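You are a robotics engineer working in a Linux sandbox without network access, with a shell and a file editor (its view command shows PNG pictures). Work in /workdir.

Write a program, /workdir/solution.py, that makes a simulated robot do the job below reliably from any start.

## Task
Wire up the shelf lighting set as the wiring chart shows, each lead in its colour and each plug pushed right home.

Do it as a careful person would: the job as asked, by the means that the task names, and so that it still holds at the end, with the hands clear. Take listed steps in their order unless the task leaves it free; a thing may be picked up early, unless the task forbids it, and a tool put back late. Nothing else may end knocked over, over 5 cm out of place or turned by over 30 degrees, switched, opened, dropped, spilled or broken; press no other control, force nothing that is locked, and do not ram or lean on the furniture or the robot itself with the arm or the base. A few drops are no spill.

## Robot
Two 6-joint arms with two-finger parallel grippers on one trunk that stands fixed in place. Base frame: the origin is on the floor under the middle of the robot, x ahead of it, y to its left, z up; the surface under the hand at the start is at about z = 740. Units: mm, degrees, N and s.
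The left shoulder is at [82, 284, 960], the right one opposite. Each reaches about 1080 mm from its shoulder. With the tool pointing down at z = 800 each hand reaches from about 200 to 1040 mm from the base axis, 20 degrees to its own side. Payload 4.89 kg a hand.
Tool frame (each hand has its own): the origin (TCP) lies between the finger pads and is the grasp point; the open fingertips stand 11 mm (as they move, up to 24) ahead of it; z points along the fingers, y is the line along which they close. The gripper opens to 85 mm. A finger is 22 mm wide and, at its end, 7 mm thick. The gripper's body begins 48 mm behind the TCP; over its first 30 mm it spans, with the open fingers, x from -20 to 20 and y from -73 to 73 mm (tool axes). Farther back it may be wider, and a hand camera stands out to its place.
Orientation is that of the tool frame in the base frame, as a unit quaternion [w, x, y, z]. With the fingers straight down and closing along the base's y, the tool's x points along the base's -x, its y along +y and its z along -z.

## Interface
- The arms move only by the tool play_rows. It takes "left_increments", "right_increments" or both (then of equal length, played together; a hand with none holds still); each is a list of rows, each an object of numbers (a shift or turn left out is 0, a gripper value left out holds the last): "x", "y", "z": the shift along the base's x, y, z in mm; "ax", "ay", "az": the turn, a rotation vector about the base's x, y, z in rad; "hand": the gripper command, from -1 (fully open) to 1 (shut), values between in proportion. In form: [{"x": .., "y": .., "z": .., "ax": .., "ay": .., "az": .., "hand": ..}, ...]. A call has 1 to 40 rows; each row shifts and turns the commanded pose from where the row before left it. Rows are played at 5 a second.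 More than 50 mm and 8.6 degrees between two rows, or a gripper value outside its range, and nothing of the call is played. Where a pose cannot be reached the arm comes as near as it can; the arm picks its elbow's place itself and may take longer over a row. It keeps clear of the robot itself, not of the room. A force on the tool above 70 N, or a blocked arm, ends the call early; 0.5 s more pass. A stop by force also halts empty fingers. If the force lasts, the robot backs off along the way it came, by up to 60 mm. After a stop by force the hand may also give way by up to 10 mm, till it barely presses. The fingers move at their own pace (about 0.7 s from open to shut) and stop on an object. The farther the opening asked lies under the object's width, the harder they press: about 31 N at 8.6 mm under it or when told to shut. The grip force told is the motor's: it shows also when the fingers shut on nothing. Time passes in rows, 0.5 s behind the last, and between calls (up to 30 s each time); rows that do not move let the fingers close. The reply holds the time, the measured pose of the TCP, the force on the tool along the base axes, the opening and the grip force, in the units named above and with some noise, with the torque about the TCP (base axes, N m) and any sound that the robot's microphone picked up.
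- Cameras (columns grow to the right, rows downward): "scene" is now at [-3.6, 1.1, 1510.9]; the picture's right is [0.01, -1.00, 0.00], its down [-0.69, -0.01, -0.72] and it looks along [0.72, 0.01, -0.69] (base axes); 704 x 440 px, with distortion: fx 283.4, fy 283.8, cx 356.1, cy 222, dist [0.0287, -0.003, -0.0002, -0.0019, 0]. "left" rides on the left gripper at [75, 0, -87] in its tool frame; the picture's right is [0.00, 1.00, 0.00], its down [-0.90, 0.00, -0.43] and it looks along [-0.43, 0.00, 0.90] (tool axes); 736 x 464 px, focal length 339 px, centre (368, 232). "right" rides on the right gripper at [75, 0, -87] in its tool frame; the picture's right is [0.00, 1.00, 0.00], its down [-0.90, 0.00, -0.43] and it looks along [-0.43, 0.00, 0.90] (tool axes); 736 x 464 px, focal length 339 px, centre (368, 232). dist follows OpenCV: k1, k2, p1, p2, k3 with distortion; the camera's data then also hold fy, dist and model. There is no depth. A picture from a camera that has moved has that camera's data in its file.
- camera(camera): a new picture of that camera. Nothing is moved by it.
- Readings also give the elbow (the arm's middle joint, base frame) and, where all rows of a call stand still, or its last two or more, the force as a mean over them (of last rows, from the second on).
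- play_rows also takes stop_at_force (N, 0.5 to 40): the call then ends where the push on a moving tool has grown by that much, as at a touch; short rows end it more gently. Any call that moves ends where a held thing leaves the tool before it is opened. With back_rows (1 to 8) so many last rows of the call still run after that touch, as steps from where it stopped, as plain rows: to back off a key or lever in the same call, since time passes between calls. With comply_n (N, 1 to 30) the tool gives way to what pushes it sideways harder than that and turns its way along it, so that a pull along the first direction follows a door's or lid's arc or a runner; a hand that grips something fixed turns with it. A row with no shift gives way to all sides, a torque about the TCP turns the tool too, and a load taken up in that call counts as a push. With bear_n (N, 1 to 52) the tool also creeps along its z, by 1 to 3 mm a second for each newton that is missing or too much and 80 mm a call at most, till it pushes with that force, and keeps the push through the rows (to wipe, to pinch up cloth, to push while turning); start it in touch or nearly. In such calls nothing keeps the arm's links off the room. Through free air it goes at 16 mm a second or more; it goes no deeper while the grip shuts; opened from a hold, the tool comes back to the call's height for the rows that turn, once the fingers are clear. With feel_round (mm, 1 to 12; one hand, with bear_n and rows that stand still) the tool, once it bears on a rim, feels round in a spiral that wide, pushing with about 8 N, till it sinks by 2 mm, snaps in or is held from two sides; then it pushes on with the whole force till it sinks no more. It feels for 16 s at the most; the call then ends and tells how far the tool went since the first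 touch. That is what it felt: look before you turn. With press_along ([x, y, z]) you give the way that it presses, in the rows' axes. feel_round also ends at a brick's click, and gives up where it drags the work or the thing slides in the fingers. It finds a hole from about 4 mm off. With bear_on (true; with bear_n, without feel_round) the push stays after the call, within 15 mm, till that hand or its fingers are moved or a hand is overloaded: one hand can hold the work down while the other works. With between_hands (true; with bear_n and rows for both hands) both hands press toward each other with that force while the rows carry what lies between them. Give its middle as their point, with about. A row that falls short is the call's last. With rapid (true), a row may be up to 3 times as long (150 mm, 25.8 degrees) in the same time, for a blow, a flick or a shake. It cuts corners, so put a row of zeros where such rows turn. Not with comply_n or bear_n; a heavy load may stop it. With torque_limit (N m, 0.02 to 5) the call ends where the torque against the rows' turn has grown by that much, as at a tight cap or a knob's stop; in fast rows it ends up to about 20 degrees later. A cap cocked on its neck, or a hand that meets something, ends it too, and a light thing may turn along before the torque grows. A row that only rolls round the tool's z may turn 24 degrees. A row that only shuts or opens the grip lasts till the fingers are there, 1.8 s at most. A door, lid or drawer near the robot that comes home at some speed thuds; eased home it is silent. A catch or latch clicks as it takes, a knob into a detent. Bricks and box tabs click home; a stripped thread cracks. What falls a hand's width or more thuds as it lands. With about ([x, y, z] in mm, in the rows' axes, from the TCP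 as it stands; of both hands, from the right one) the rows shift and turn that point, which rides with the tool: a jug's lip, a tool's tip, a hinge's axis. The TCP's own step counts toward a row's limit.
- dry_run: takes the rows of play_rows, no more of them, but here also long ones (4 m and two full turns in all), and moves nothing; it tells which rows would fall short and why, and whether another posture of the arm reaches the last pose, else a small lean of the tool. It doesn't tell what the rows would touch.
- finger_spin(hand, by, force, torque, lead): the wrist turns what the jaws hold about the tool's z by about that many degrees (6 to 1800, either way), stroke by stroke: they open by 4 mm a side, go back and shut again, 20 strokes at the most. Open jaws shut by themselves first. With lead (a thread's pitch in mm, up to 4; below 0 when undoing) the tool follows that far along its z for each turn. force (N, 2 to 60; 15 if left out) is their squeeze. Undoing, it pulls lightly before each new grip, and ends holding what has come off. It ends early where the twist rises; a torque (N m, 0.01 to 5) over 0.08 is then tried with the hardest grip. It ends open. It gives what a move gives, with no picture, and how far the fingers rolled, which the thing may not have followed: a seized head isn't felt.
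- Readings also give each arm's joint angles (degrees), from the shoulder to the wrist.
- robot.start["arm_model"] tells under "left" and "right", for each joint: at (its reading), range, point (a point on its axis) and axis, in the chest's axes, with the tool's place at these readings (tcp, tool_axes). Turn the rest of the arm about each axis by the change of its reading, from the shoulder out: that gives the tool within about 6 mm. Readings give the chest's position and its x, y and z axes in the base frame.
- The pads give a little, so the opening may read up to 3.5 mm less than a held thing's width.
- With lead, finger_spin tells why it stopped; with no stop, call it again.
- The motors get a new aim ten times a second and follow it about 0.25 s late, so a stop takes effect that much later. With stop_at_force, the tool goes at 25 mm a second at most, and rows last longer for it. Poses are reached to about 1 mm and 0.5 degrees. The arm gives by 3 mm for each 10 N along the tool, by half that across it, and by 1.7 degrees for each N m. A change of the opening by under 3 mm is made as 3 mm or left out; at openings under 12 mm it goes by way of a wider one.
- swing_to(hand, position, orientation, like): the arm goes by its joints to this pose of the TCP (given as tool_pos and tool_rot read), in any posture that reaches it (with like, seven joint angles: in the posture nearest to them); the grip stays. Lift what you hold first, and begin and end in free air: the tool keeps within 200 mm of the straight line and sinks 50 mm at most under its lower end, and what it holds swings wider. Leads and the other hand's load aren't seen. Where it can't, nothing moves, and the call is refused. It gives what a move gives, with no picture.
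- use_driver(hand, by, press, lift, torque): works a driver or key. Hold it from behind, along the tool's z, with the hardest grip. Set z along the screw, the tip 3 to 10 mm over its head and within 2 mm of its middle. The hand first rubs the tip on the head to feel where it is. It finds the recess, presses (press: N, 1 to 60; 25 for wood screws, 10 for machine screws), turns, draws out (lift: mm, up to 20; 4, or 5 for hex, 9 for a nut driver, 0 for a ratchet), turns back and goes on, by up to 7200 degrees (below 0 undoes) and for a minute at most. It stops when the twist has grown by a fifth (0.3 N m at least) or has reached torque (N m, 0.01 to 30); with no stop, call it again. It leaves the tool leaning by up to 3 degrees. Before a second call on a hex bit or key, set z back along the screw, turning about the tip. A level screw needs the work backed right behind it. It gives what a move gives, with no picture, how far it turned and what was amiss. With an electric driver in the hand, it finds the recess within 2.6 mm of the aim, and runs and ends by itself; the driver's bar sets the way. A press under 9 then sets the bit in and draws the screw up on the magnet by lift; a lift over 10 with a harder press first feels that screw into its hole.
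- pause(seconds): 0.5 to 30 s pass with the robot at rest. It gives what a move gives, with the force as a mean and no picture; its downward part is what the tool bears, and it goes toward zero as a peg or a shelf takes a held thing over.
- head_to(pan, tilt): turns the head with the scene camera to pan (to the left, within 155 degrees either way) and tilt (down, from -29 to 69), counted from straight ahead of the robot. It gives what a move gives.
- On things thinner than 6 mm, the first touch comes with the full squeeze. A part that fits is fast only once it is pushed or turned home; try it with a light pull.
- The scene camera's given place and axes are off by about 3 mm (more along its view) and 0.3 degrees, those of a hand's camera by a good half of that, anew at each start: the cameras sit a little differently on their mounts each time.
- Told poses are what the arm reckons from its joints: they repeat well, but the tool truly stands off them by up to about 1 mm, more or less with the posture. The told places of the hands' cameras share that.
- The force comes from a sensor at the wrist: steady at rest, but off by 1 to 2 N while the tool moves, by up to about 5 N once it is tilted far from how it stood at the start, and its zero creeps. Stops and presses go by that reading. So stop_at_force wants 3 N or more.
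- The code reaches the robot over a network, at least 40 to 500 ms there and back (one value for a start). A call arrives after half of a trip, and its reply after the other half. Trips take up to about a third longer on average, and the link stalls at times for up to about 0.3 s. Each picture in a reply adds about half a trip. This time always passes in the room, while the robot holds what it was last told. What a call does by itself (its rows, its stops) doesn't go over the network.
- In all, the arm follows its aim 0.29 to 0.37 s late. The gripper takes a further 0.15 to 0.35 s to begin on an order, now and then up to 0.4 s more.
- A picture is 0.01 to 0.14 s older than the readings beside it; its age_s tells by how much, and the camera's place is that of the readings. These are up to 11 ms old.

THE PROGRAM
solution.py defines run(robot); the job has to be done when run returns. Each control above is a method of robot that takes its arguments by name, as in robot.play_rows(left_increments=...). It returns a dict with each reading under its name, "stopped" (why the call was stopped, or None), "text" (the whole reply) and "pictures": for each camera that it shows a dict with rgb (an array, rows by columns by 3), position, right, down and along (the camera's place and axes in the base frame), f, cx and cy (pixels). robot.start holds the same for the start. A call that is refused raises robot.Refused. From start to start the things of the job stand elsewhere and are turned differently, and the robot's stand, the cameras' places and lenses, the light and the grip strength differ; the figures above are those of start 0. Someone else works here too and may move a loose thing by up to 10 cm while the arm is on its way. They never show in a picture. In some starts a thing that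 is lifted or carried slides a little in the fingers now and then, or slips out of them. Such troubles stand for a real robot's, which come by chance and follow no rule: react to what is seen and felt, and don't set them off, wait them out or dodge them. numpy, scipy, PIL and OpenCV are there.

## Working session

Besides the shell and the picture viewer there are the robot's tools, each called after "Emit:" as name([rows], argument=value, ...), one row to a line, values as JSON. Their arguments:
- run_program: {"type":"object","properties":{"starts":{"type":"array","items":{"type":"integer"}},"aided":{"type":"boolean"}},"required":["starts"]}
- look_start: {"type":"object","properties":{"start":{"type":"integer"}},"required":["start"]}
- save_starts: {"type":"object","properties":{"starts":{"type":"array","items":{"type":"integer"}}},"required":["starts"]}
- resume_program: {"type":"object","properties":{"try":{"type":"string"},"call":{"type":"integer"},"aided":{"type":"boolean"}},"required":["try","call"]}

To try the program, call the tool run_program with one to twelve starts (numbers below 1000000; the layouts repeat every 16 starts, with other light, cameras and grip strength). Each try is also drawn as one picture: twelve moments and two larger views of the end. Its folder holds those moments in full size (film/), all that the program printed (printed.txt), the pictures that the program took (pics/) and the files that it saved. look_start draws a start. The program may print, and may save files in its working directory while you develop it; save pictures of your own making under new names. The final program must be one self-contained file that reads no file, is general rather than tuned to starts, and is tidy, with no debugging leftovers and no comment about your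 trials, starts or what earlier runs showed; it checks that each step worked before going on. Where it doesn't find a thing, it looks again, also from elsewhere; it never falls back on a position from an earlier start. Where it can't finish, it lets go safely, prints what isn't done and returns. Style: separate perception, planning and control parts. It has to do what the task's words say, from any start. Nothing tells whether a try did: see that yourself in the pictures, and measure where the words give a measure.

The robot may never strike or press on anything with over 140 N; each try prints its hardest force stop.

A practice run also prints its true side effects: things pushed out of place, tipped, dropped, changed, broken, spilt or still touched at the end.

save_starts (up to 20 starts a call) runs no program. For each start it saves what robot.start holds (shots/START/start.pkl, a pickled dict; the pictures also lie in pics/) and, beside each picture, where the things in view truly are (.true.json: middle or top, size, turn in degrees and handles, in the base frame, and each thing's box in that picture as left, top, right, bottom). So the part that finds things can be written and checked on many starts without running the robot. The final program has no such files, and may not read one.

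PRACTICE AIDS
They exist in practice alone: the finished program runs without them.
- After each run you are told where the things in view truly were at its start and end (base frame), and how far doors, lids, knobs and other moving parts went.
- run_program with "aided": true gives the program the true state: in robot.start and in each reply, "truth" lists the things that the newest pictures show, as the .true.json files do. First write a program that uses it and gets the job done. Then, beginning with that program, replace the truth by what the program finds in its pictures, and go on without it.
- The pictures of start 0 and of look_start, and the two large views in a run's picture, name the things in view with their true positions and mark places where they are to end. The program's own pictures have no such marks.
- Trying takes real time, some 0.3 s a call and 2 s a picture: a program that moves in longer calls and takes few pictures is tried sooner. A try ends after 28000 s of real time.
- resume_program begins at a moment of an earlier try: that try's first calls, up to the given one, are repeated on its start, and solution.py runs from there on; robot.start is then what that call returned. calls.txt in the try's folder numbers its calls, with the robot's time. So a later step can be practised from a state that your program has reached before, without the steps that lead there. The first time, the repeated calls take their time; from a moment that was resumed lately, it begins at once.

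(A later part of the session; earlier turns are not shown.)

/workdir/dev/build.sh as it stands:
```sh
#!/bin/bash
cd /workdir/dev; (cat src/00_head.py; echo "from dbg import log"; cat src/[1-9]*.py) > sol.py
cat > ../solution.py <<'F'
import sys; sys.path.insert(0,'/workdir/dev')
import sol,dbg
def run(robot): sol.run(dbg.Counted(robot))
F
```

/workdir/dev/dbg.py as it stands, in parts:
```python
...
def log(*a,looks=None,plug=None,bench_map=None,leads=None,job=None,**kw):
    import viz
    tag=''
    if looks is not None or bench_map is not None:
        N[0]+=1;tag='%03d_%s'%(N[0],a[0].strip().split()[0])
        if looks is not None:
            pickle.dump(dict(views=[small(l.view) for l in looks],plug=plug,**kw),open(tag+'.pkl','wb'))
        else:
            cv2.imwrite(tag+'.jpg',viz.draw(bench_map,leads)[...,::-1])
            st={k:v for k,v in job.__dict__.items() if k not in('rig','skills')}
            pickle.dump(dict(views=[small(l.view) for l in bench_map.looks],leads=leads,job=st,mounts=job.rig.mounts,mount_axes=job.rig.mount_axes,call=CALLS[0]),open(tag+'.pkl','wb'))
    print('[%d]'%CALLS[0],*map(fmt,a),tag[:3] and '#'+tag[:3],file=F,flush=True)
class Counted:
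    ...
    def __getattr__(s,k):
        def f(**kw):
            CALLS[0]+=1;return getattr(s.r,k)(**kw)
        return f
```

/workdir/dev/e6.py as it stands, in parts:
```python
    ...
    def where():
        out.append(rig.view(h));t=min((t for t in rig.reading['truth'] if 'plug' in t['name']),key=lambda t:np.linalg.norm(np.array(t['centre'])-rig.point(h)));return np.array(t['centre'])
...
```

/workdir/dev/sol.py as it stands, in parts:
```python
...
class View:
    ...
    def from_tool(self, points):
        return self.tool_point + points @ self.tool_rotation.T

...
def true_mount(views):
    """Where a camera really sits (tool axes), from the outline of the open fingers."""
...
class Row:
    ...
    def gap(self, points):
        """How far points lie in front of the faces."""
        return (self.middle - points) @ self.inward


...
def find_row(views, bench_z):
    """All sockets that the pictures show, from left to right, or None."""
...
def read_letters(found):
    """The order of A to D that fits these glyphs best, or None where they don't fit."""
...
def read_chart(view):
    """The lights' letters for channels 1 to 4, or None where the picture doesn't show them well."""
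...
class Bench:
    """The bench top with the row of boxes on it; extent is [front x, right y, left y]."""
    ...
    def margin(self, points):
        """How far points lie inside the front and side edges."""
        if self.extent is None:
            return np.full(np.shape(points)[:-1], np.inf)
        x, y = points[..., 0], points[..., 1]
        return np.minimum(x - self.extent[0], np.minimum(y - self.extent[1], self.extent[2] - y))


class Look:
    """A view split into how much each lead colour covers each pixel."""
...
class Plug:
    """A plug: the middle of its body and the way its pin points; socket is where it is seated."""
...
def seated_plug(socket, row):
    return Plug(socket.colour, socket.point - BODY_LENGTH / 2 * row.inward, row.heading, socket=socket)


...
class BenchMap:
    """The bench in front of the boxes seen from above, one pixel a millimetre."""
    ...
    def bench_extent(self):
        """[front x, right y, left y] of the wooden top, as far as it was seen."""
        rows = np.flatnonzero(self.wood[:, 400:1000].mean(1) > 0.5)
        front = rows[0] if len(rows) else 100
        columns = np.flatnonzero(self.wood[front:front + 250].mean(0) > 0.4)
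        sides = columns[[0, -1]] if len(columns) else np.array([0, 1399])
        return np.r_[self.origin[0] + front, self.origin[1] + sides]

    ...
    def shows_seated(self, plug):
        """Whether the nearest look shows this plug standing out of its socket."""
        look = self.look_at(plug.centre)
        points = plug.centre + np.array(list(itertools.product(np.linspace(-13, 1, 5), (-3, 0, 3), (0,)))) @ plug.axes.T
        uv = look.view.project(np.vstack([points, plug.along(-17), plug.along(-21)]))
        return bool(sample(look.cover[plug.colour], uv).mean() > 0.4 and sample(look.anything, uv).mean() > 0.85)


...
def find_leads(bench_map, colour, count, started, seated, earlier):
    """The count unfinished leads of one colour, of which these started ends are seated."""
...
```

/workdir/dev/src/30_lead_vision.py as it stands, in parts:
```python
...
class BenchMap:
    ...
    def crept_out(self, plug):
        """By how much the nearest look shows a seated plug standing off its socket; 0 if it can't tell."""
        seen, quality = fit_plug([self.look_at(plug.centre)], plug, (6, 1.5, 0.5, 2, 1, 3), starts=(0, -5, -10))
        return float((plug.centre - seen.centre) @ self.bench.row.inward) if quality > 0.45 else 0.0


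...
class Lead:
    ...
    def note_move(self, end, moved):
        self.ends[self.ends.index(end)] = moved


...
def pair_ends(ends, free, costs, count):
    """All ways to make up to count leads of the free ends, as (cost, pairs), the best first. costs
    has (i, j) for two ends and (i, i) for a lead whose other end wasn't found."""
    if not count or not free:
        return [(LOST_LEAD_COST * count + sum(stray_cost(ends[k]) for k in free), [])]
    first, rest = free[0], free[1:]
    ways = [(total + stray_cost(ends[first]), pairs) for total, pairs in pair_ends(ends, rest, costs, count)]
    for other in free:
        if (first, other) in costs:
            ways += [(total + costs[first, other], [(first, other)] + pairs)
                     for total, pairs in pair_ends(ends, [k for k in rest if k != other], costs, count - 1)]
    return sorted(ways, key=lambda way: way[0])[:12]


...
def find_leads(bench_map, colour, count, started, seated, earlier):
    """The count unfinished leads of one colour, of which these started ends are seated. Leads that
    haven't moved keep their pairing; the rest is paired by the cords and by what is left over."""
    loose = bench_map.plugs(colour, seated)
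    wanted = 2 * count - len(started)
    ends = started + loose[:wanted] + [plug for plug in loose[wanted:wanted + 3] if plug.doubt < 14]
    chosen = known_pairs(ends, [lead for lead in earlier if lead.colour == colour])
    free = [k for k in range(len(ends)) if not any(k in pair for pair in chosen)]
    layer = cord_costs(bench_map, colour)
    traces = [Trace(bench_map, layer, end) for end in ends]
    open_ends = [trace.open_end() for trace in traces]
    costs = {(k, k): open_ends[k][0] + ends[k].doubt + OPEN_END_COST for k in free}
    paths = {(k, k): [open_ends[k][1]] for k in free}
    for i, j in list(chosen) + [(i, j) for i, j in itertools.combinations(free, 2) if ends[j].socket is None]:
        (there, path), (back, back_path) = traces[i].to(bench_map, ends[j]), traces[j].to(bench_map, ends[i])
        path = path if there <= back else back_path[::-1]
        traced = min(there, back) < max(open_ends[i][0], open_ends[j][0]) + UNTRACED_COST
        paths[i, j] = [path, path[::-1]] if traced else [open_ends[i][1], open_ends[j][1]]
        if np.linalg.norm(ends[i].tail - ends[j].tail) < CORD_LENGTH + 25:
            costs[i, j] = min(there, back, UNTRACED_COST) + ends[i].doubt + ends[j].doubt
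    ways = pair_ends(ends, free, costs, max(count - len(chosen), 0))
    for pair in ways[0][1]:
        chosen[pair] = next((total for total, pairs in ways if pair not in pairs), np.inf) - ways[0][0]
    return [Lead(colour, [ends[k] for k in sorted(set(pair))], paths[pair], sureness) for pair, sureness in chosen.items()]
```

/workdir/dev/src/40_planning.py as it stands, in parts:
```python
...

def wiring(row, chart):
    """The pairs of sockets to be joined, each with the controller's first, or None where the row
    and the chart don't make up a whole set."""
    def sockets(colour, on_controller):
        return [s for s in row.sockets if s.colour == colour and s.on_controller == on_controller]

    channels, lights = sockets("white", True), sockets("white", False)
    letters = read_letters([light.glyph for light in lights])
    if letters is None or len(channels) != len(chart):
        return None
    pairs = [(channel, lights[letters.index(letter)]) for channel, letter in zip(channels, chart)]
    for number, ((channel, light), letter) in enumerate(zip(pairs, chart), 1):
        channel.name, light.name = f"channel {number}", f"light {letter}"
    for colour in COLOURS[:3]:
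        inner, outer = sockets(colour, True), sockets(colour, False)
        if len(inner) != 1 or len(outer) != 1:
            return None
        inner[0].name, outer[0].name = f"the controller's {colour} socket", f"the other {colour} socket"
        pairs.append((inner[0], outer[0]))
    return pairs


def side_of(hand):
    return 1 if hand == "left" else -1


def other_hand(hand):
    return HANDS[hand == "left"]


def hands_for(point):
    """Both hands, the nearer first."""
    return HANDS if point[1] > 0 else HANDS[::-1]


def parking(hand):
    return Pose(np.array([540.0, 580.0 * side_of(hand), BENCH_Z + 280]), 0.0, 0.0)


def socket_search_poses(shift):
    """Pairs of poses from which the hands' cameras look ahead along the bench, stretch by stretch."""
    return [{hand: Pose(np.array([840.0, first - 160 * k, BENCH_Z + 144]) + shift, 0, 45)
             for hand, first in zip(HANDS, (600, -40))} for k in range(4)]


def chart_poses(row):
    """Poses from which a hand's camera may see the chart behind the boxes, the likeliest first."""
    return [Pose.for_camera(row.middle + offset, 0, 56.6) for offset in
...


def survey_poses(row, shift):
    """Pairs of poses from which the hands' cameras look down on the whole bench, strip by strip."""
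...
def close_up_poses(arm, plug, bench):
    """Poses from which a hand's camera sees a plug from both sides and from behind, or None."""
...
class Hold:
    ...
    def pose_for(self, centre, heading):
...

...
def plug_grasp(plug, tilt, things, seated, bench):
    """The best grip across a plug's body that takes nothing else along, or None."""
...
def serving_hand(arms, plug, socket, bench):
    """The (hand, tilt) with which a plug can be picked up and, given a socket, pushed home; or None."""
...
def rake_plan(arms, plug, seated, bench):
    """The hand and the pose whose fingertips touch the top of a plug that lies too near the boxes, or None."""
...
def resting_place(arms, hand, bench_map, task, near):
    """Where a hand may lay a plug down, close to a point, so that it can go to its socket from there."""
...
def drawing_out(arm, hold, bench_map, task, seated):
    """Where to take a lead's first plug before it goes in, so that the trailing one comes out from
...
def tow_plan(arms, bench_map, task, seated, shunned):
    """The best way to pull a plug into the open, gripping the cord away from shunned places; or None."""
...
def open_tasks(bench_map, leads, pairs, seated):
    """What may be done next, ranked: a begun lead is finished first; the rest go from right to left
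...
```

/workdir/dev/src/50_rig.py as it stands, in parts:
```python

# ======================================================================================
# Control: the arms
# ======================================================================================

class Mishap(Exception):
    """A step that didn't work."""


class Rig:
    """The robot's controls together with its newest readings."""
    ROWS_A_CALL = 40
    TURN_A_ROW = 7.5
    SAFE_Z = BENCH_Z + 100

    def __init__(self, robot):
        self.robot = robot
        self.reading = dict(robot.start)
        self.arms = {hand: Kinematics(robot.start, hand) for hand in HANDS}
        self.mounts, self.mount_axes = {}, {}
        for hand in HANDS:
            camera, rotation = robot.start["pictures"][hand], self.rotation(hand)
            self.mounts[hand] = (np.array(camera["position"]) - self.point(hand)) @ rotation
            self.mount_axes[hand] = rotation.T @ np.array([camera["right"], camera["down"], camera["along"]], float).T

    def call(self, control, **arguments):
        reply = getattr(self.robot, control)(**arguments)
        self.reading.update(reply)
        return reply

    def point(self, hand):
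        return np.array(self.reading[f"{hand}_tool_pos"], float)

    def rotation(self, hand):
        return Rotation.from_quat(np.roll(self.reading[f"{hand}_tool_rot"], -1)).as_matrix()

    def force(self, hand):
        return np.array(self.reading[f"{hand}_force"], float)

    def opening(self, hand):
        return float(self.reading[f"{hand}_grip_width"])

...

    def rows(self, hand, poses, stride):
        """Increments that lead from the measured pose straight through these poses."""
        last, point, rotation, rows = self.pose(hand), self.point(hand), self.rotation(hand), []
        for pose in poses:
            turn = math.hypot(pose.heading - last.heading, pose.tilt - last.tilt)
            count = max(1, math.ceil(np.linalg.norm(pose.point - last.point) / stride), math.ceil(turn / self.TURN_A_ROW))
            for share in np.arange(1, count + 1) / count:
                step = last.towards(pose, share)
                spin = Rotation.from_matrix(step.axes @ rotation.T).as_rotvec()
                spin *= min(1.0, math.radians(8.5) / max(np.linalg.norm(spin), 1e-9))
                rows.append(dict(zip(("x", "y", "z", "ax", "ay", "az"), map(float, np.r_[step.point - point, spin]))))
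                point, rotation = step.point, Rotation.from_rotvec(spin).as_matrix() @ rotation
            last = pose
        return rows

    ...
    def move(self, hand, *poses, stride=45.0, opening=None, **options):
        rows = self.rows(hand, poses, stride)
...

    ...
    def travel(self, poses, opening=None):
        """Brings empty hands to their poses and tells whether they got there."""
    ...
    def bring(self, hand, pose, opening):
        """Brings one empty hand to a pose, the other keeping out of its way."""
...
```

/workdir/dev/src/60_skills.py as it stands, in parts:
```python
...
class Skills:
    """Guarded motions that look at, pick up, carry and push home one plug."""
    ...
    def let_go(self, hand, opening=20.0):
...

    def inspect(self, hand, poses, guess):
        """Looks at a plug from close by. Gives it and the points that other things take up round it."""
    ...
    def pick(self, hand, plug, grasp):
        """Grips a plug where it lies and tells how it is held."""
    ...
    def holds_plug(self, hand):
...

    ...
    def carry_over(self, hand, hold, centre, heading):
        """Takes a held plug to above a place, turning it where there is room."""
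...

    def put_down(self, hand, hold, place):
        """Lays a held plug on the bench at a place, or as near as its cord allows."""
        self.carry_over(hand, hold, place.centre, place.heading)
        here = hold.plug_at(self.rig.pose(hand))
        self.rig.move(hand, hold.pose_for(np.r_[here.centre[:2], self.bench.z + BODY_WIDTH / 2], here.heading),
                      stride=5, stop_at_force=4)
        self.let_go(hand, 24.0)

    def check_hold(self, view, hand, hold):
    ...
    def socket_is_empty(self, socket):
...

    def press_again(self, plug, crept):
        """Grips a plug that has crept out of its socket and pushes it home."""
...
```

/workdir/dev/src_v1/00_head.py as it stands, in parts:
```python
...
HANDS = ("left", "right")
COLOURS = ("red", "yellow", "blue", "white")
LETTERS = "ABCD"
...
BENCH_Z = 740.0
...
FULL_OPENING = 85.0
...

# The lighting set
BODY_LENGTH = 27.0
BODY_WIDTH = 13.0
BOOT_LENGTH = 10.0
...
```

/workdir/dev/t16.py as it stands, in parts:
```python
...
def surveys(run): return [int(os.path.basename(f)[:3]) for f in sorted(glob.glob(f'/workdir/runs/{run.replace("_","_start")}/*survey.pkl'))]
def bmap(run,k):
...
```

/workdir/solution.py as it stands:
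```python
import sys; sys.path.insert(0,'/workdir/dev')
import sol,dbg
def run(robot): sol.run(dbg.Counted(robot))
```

```bash
cd /workdir/dev; python - <<'F'
def sub(path,old,new):
    s=open(path).read(); assert s.count(old)==1,(path,old[:60],s.count(old)); open(path,'w').write(s.replace(old,new))
def between(path,start,end,new):
    s=open(path).read(); a=s.index(start); b=len(s) if end is None else s.index(end,a); open(path,'w').write(s[:a]+new+s[b:])
between('src/40_planning.py',"def wiring(","def side_of",'''def name_sockets(row):
    """Names the row's sockets as the chart does, and tells whether they make up the whole set."""
    def sockets(colour, on_controller):
        return [s for s in row.sockets if s.colour == colour and s.on_controller == on_controller]

    letters = read_letters([light.glyph for light in sockets("white", False)]) or []
    groups = [(sockets("white", False), [f"LIGHT {letter}" for letter in letters]),
              (sockets("white", True), [f"channel {k + 1}" for k in range(len(LETTERS))])]
    for colour, (inner, outer) in COLOURED_WIRING.items():
        groups += [(sockets(colour, True), [inner]), (sockets(colour, False), [outer])]
    for group, names in groups:
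        for socket, name in zip(group, names):
            socket.name = name
    return all(names and len(group) == len(names) for group, names in groups)


def wiring(row, chart):
    """The pairs of sockets to be joined, each with the controller's first."""
    named = {socket.name: socket for socket in row.sockets}
    names = [(f"channel {k + 1}", f"LIGHT {letter}") for k, letter in enumerate(chart)] + list(COLOURED_WIRING.values())
    return [(named[inner], named[outer]) for inner, outer in names]


''')
sub('src/00_head.py','''# The lighting set
''','''# The lighting set
COLOURED_WIRING = {"red": ("POWER", "DRIVER"), "yellow": ("SENSE", "SENSOR"), "blue": ("DIM", "DIMMER")}
''')
open('src/70_job.py','w').write('''

# ======================================================================================
# The job
# ======================================================================================

class Job:
    """Finds the set, then surveys the bench and takes the most promising step till all is wired."""
    MOST_STEPS = 70
    MOST_IDLE_SURVEYS = 4
    CREPT_OUT = 4.2

    def __init__(self, robot):
        self.rig = Rig(robot)
        self.bench = self.skills = self.pairs = None
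        self.seated = []
        self.leads = []
        self.tried = []             # (way, place of the plug) of the steps taken
        self.shunned = []           # places where cords were gripped
        self.pressed_again = []

    def find_sockets(self):
        rig = self.rig
        for shift in ((0, 0, 0), (0, 60, 0), (-25, -60, 10), (-50, 110, 20), (-50, -110, 20)):
            views = {hand: [] for hand in HANDS}
            for poses in socket_search_poses(shift):
                rig.travel(poses, FULL_OPENING)
                for hand in HANDS:
                    views[hand].append(rig.view(hand))
            for hand in HANDS:
                rig.calibrate(hand, views[hand])
            row = find_row(views["left"] + views["right"], BENCH_Z)
            if row is not None and name_sockets(row):
                return row
            log("NO ROW", row and [(s.colour, s.on_controller, s.name) for s in row.sockets])
        raise Mishap("the set's sockets weren't all found")

    def find_chart(self, row):
        for pose in chart_poses(row):
            hand = hands_for(pose.point)[0]
            self.rig.bring(hand, pose, FULL_OPENING)
            chart = read_chart(self.rig.view(hand))
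            if chart is not None:
                return chart
            log("NO CHART")
        raise Mishap("the wiring chart couldn't be read")

    def survey(self, shift):
        """Maps the bench, checks what is plugged in and finds the leads that aren't finished."""
        views = []
        for poses in survey_poses(self.bench.row, shift):
            self.rig.travel(poses, FULL_OPENING)
            views += [self.rig.view(hand) for hand in HANDS]
        if self.bench.extent is None:
            self.bench.extent = BenchMap([Look(view, self.bench) for view in views], self.bench).bench_extent()
        bench_map = BenchMap([Look(view, self.bench) for view in views], self.bench)
        log("UNSEATED?" if not all(map(bench_map.shows_seated, self.seated)) else "", [plug.socket.name for plug in self.seated if not bench_map.shows_seated(plug)])
        self.seated = [plug for plug in self.seated
                       if bench_map.shows_seated(plug) or not self.skills.socket_is_empty(plug.socket)]
        earlier, self.leads = self.leads, []
        for colour in COLOURS:
            pairs = [pair for pair in self.unfinished() if pair[0].colour == colour]
            started = [plug for plug in self.seated if any(plug.socket in pair for pair in pairs)]
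            if pairs:
                self.leads += find_leads(bench_map, colour, len(pairs), started, self.seated, earlier)
        log("survey", [(lead.colour[0], len(lead.ends), round(min(lead.sureness, 99))) for lead in self.leads], bench_map=bench_map, leads=self.leads, job=self)
        return bench_map

    def unfinished(self):
        taken = {plug.socket for plug in self.seated}
        return [pair for pair in self.pairs if not set(pair) <= taken]

    def plug_in(self, bench_map, task):
        """Picks a plug up and plugs it in or, where no hand can do both, lays it nearer to its socket."""
        arms, skills, bench = self.rig.arms, self.skills, self.bench
        choice = serving_hand(arms, task.plug, task.socket, bench) or serving_hand(arms, task.plug, None, bench)
        if choice is None or np.isinf(task.plug.doubt) or bench.margin(task.plug.centre) < 3:
            return False
        looker, poses = next(((hand, poses) for hand in (choice[0], other_hand(choice[0]))
                              if (poses := close_up_poses(arms[hand], task.plug, bench))), (None, None))
        if poses is None:
            return False
        log("STEP plug", task.plug, task.socket.name)
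        plug, things = skills.inspect(looker, poses, task.plug)
        direct = serving_hand(arms, plug, task.socket, bench)
        hand, tilt = direct or serving_hand(arms, plug, None, bench) or choice
        grasp = plug_grasp(plug, tilt, things, self.seated, bench)
        log("grasp", hand, tilt, grasp)
        if grasp is None:
            raise Mishap("there is no room for the fingers")
        hold = skills.pick(hand, plug, grasp)
        near = task.socket.point - 130 * bench.row.inward
        try:
            if direct:
                via = drawing_out(arms[hand], hold, bench_map, task, self.seated)
                if via is not None:
                    log("draw out", via)
                    skills.carry_over(hand, hold, via.centre, via.heading)
                skills.plug_in(hand, hold, task.socket)
                self.seated.append(seated_plug(task.socket, bench.row))
                task.lead.note_move(task.plug, self.seated[-1])
        except CordCaught:
            near = plug.centre
            raise
        finally:
            if skills.holds_plug(hand):
                place = resting_place(arms, hand, bench_map, task, near) or plug
                log("put down", place)
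                task.lead.note_move(task.plug, skills.put_down(hand, hold, place))
        return True

    def rake(self, bench_map, task):
        if np.isinf(task.plug.doubt) or self.bench.row.gap(task.plug.centre) > 52:
            return False
        plan = rake_plan(self.rig.arms, task.plug, self.seated, self.bench)
        if plan is not None:
            log("STEP rake", task.plug)
            self.skills.rake(plan[0], task.plug, plan[1])
        return plan is not None

    def tow(self, bench_map, task):
        plan = tow_plan(self.rig.arms, bench_map, task, self.seated, self.shunned[-4:])
        if plan is not None:
            log("STEP tow", task.plug)
            self.shunned.append(plan.place)
            self.skills.tow(task.lead.colour, plan)
        return plan is not None

    def take_step(self, bench_map):
        """Does the most promising thing, preferring what hasn't been tried where a plug now lies.
        Tells whether there was anything to do."""
        steps = []
        for task in open_tasks(bench_map, self.leads, self.pairs, self.seated):
            for way, effort in ((self.plug_in, 0), (self.rake, 10), (self.tow, 160)):
                tries = sum(name == way.__name__ and np.linalg.norm(place - task.plug.centre) < 5 for name, place in self.tried)
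                steps.append((task.rank + effort + 330 * tries, way, task))
        for _, way, task in sorted(steps, key=lambda step: step[0]):
            try:
                if not way(bench_map, task):
                    continue
            except Mishap as mishap:
                print(f"Trying anew with the {task.plug.colour} plug for {task.socket.name}: {mishap}.")
                log("MISHAP", mishap)
            self.tried.append((way.__name__, task.plug.centre))
            return True
        return False

    def press_all_home(self, bench_map):
        """Pushes in again a plug that stands off its socket, and tells whether there was one."""
        log("crept", np.array([bench_map.crept_out(plug) for plug in self.seated]))
        for plug in self.seated:
            crept = bench_map.crept_out(plug)
            if crept > self.CREPT_OUT and plug not in self.pressed_again:
                log("STEP press again", plug)
                self.pressed_again.append(plug)
                self.skills.press_again(plug, crept)
                return True
        return False

    def work(self):
        idle = 0
        for _ in range(self.MOST_STEPS):
            bench_map = self.survey(np.array([0.0, 30.0 * idle * (-1) ** idle, 0.0]))
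            if self.unfinished():
                idle = 0 if self.take_step(bench_map) else idle + 1
            elif not self.press_all_home(bench_map):
                return
            if idle > self.MOST_IDLE_SURVEYS:
                raise Mishap("no loose plug can be found and reached")
        raise Mishap("too many steps didn't work")

    def report(self):
        if self.pairs is None:
            print("Not done: nothing is wired.")
            return
        for inner, outer in self.pairs:
            state = "Not done" if (inner, outer) in self.unfinished() else "Done"
            print(f"{state}: {inner.colour} lead from {inner.name} to {outer.name}.")

    def run(self):
        try:
            row = self.find_sockets()
            self.bench = Bench(BENCH_Z, row)
            self.skills = Skills(self.rig, self.bench)
            self.pairs = wiring(row, self.find_chart(row))
            self.work()
        except Mishap as mishap:
            print(f"Giving up: {mishap}.")
        self.rig.travel({hand: parking(hand) for hand in HANDS})
        self.report()


def run(robot):
    Job(robot).run()
''')
sub('src/60_skills.py','''        """Lays a held plug on the bench at a place, or as near as its cord allows."""''','''        """Lays a held plug on the bench at a place, or as near as its cord allows, and tells where."""''')
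sub('src/60_skills.py','''        self.rig.move(hand, hold.pose_for(np.r_[here.centre[:2], self.bench.z + BODY_WIDTH / 2], here.heading),
                      stride=5, stop_at_force=4)
        self.let_go(hand, 24.0)
''','''        laid = Plug(hold.colour, np.r_[here.centre[:2], self.bench.z + BODY_WIDTH / 2], here.heading)
        self.rig.move(hand, hold.pose_for(laid.centre, laid.heading), stride=5, stop_at_force=4)
        self.let_go(hand, 24.0)
        return laid
''')
sub('src/50_rig.py','''        reply = getattr(self.robot, control)(**arguments)
''','''        try:
            reply = getattr(self.robot, control)(**arguments)
        except self.robot.Refused as refusal:
            raise Mishap(f"the robot refused a call ({refusal})") from refusal
''')
sub('src/50_rig.py','''    def rows(self, hand, poses, stride):''','''    def calibrate(self, hand, views):
        """Takes a camera's true place from pictures that show the open fingers, and corrects these."""
        self.mounts[hand] = true_mount(views)
        for view in views:
            view.place = view.from_tool(self.mounts[hand])

    def rows(self, hand, poses, stride):''')
sub('dbg.py','''    import viz
''','''    import viz
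    if a[0]=='': return
''')
sub('dbg.py','''            CALLS[0]+=1;return getattr(s.r,k)(**kw)
''','''            CALLS[0]+=1;r=getattr(s.r,k)(**kw)
            if r.get('heard') and 'snap' not in str(r['heard']): log('HEARD',r['heard'])
            for l in r['text'].splitlines():
                if 'out of reach' in l or 'short by' in l or 'blocked' in l: log('TEXT',l)
            if r.get('stopped') and 'as much as was asked' not in r['stopped']: log('STOPPED',r['stopped'])
            return r
''')
F
./build.sh; cat > t15.py <<'F'
from sol import *
from t14 import views
for f,v in views(): print(f[14:],v.place[2].round(),read_chart(v))
F
python t15.py; cat > t17.py <<'F'
from t16 import *
import viz
for run in sys.argv[1:]:
    earlier=[];last=0
    for k in surveys(run):
        d,m=bmap(run,k);j=d['job'];seated=j['seated'];taken={p.socket for p in seated}
        un=[p for p in j['pairs'] if not set(p)<=taken];leads=[];t0=time.time()
        # carry identity of seated ends over from the run
        for l in earlier:
            for i,e in enumerate(l.ends):
                if e.socket is not None: l.ends[i]=next(p for p in seated if p.socket.name==e.socket.name)
        if len(seated)>last and len(j['tried']):
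            at=j['tried'][-1][1]
            l,i=min(((l,i) for l in earlier for i in range(len(l.ends))),key=lambda a:np.linalg.norm(a[0].ends[a[1]].centre-at));l.ends[i]=seated[-1]
        last=len(seated)
        for c in COLOURS:
            pairs=[p for p in un if p[0].colour==c];st=[p for p in seated if any(p.socket in q for q in pairs)]
            if pairs: leads+=find_leads(m,c,len(pairs),st,seated,earlier)
        earlier=leads
        print(run,k,'%.1fs'%(time.time()-t0),' '.join('%s:%s(%.0f)'%(l.colour[0],'-'.join(e.socket.name[-3:] if e.socket else '%.0f'%e.centre[1] for e in l.ends),min(l.sureness,99)) for l in leads))
F
python t17.py 011_13 011_0
```

```text
006_start0/pics/016_right.json 919.0 None
006_start1/pics/016_right.json 918.0 None
007_start13/pics/017_right.json 918.0 ['C', 'A', 'D', 'B']
007_start14/pics/017_right.json 918.0 None
007_start2/pics/017_right.json 918.0 ['C', 'A', 'D', 'B']
007_start3/pics/016_right.json 920.0 None
007_start4/pics/017_right.json 918.0 None
007_start5/pics/016_right.json 918.0 None
007_start7/pics/016_right.json 918.0 None
007_start8/pics/016_right.json 917.0 None
008_start0/pics/017_left.json 976.0 ['C', 'A', 'D', 'B']
008_start0/pics/019_left.json 975.0 ['C', 'A', 'D', 'B']
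008_start12/pics/017_left.json 976.0 ['C', 'A', 'D', 'B']
008_start12/pics/019_left.json 975.0 ['C', 'A', 'D', 'B']
008_start13/pics/017_left.json 976.0 ['C', 'A', 'D', 'B']
008_start13/pics/019_left.json 975.0 ['C', 'A', 'D', 'B']
010_start0/pics/018_left.json 974.0 ['C', 'A', 'D', 'B']
010_start13/pics/018_left.json 976.0 ['C', 'A', 'D', 'B']
010_start7/pics/018_right.json 975.0 ['C', 'A', 'D', 'B']
010_start8/pics/018_left.json 974.0 ['C', 'A', 'D', 'B']
011_start0/pics/018_left.json 975.0 ['C', 'A', 'D', 'B']
011_start13/pics/018_left.json 974.0 ['C', 'A', 'D', 'B']
011_start7/pics/018_right.json 975.0 ['C', 'A', 'D', 'B']
011_start8/pics/017_left.json 975.0 ['C', 'A', 'D', 'B']
011_13 1 1.2s r:150-671(76) y:160-664(75) b:496--22(69) w:414--108(76) w:530-9(76) w:481--41(75) w:332--186(42)
011_13 5 1.1s r:671-149(76) y:159-665(75) b:496--26(69) w:413--108(76) w:481--41(75) w:335--183(42) w:t B-460(75)
011_13 9 1.0s r:150-671(76) y:665-165(75) b:497--26(69) w:414--107(76) w:481--42(75) w:333--184(42)
011_13 13 1.1s r:149-671(76) y:664-164(75) b:496--26(69) w:481--42(75) w:332--187(42) w:t D-303(75)
011_13 17 0.9s r:671-150(76) y:664-168(75) b:496--26(69) w:480--43(75) w:334--188(42)
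011_13 18 0.9s r:671-149(76) y:665-164(75) b:497--25(69) w:482--41(75) w:334--187(42)
011_13 19 0.9s r:671-149(76) y:665-160(75) b:497--26(69) w:-42-482(75) w:333--185(76)
011_13 23 0.9s r:670(99) y:663(23) b:497--26(69) w:481--42(75) w:t A-326(76)
011_13 25 0.9s r:149-670(75) y:665-168(43) b:497--26(69) w:482--43(75) w:t A-326(76)
011_13 27 0.9s r:670-149(75) y:665-166(43) b:496--25(69) w:480--42(75) w:t A-326(76)
011_13 29 0.9s r:671-149(75) y:665-166(43) b:497--26(69) w:480--43(75) w:t A-326(76)
011_13 33 0.9s r:149-670(75) y:664-166(43) b:497--25(69) w:t A-326(76) w:t C-340(76)
011_13 37 0.8s r:150-671(75) y:665-167(43) b:496--26(69) w:t A-341(72)
011_13 41 0.6s r:670-150(75) y:665-167(43) b:496--26(69)
011_13 42 0.6s r:149-671(75) y:665-167(43) b:496--22(52)
011_13 46 0.6s r:670-149(75) y:664-166(43) b:ket-285(60)
011_13 50 0.6s r:671-149(75) y:ket-376(73) b:ket-312(76)
011_13 54 0.4s r:671-149(75) y:ket-351(74)
011_13 58 0.2s r:672-149(75)
011_13 62 0.2s r:ket-346(76)
011_13 66 0.0s 
011_0 1 1.1s r:-62-458(76) y:297--222(75) b:311--210(75) w:315--205(74) w:-245-268(56) w:277--242(74) w:-376-127(59)
011_0 5 1.2s r:-62-458(76) y:297--223(75) b:-209-311(75) w:315--205(74) w:277--242(74) w:-376-126(59) w:t B-231(74)
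011_0 6 1.2s r:-62-458(76) y:292--220(75) b:-210-311(75) w:315--205(74) w:278--241(74) w:123--377(59) w:t B-232(75)
011_0 8 1.2s r:-61-458(76) y:292--223(75) b:311--210(75) w:316--205(74) w:277--241(74) w:123--378(59) w:t B-232(75)
011_0 10 1.0s r:459--62(76) y:285--223(75) b:-210-311(75) w:314--205(74) w:278--242(74) w:125--377(59) w:t B-123(71)
011_0 14 1.0s r:-62-458(76) y:285--223(75) b:-210-309(75) w:315--206(74) w:277--242(74) w:126--376(59)
011_0 18 1.0s r:-62-459(76) y:285--223(75) b:311--210(75) w:315--205(74) w:277--241(74) w:t D-85(64)
011_0 19 1.0s r:-62-459(76) y:285--220(75) b:-210-311(75) w:315--205(74) w:277--241(74) w:t D-87(75)
011_0 23 0.8s r:-62-459(76) y:285--223(75) b:311--210(75) w:315--205(74) w:277--242(74)
011_0 27 0.9s r:-62-458(76) y:285--223(75) b:-210-311(75) w:315--205(74) w:t A-269(74)
011_0 31 0.8s r:-61-458(76) y:285--220(75) b:-210-311(75) w:314--205(74)
011_0 35 0.7s r:-62-458(76) y:285--223(75) b:-210-311(75) w:t C-110(75)
011_0 39 0.5s r:458--61(76) y:285--223(75) b:-210-311(75)
011_0 43 0.5s r:458--61(76) y:285--223(75) b:ket-76(75)
011_0 47 0.3s r:458--61(76) y:285--223(75)
011_0 51 0.3s r:458--61(76) y:ket-68(66)
011_0 55 0.4s r:-60-458(76) y:ket-136(73)
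011_0 59 0.2s r:457--55(76)
011_0 63 0.2s r:ket-138(76)
011_0 67 0.0s 
```

```bash
cd /workdir/dev; python - <<'F'
def sub(path,old,new):
    s=open(path).read(); assert s.count(old)==1,(path,old[:60],s.count(old)); open(path,'w').write(s.replace(old,new))
sub('src/30_lead_vision.py','''    """All ways to make up to count leads''','''    """The best ways to make up to count leads''')
sub('src/30_lead_vision.py',"way[0])[:12]","way[0])[:60]")
sub('src/30_lead_vision.py',"if pair not in pairs), np.inf) - ways[0][0]","if pair not in pairs), ways[-1][0]) - ways[0][0]")
sub('dbg.py','''            if r.get('heard') and''','''            if k=='camera' and r.get('truth'): TRUTH.append(r['truth'])
            if r.get('heard') and''')
sub('dbg.py',"N=[0];","TRUTH=[];N=[0];")
sub('dbg.py','''    tag=''
''','''    tag=''
    if job is not None and TRUTH and len(job.seated)>7 and not any(p[0].colour=='white' for p in job.unfinished()):
        S=job.bench.row.sockets;nm=lambda c:min(S,key=lambda s:abs(s.point[1]-c[1])).name
        got={tuple(sorted((nm(t['corners'][0]),nm(t['corners'][1])))) for T in TRUTH[-8:] for t in T if t['name']=='white lead' and 'corners' in t}
        want={tuple(sorted(s.name for s in p)) for p in job.pairs if p[0].colour=='white'}
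        if not job.unfinished(): print('PAIRS','right' if got==want else 'WRONG? %s'%got,file=F)
''')
F
./build.sh; cat > rep.sh <<'F'
#!/bin/bash
for d in /workdir/runs/$1_start*; do echo "== ${d##*/} steps $(grep -c STEP $d/log.txt) rake $(grep -c 'STEP rake' $d/log.txt) tow $(grep -c 'STEP tow' $d/log.txt) put $(grep -c 'put down' $d/log.txt)"; grep -E "MISHAP|UNSEATED|SHORT|PAIRS|crept|NO |HEARD|STOPPED|TEXT|press again" $d/log.txt | cut -c1-190; done
F
chmod +x rep.sh
```

```text
(no output)
```

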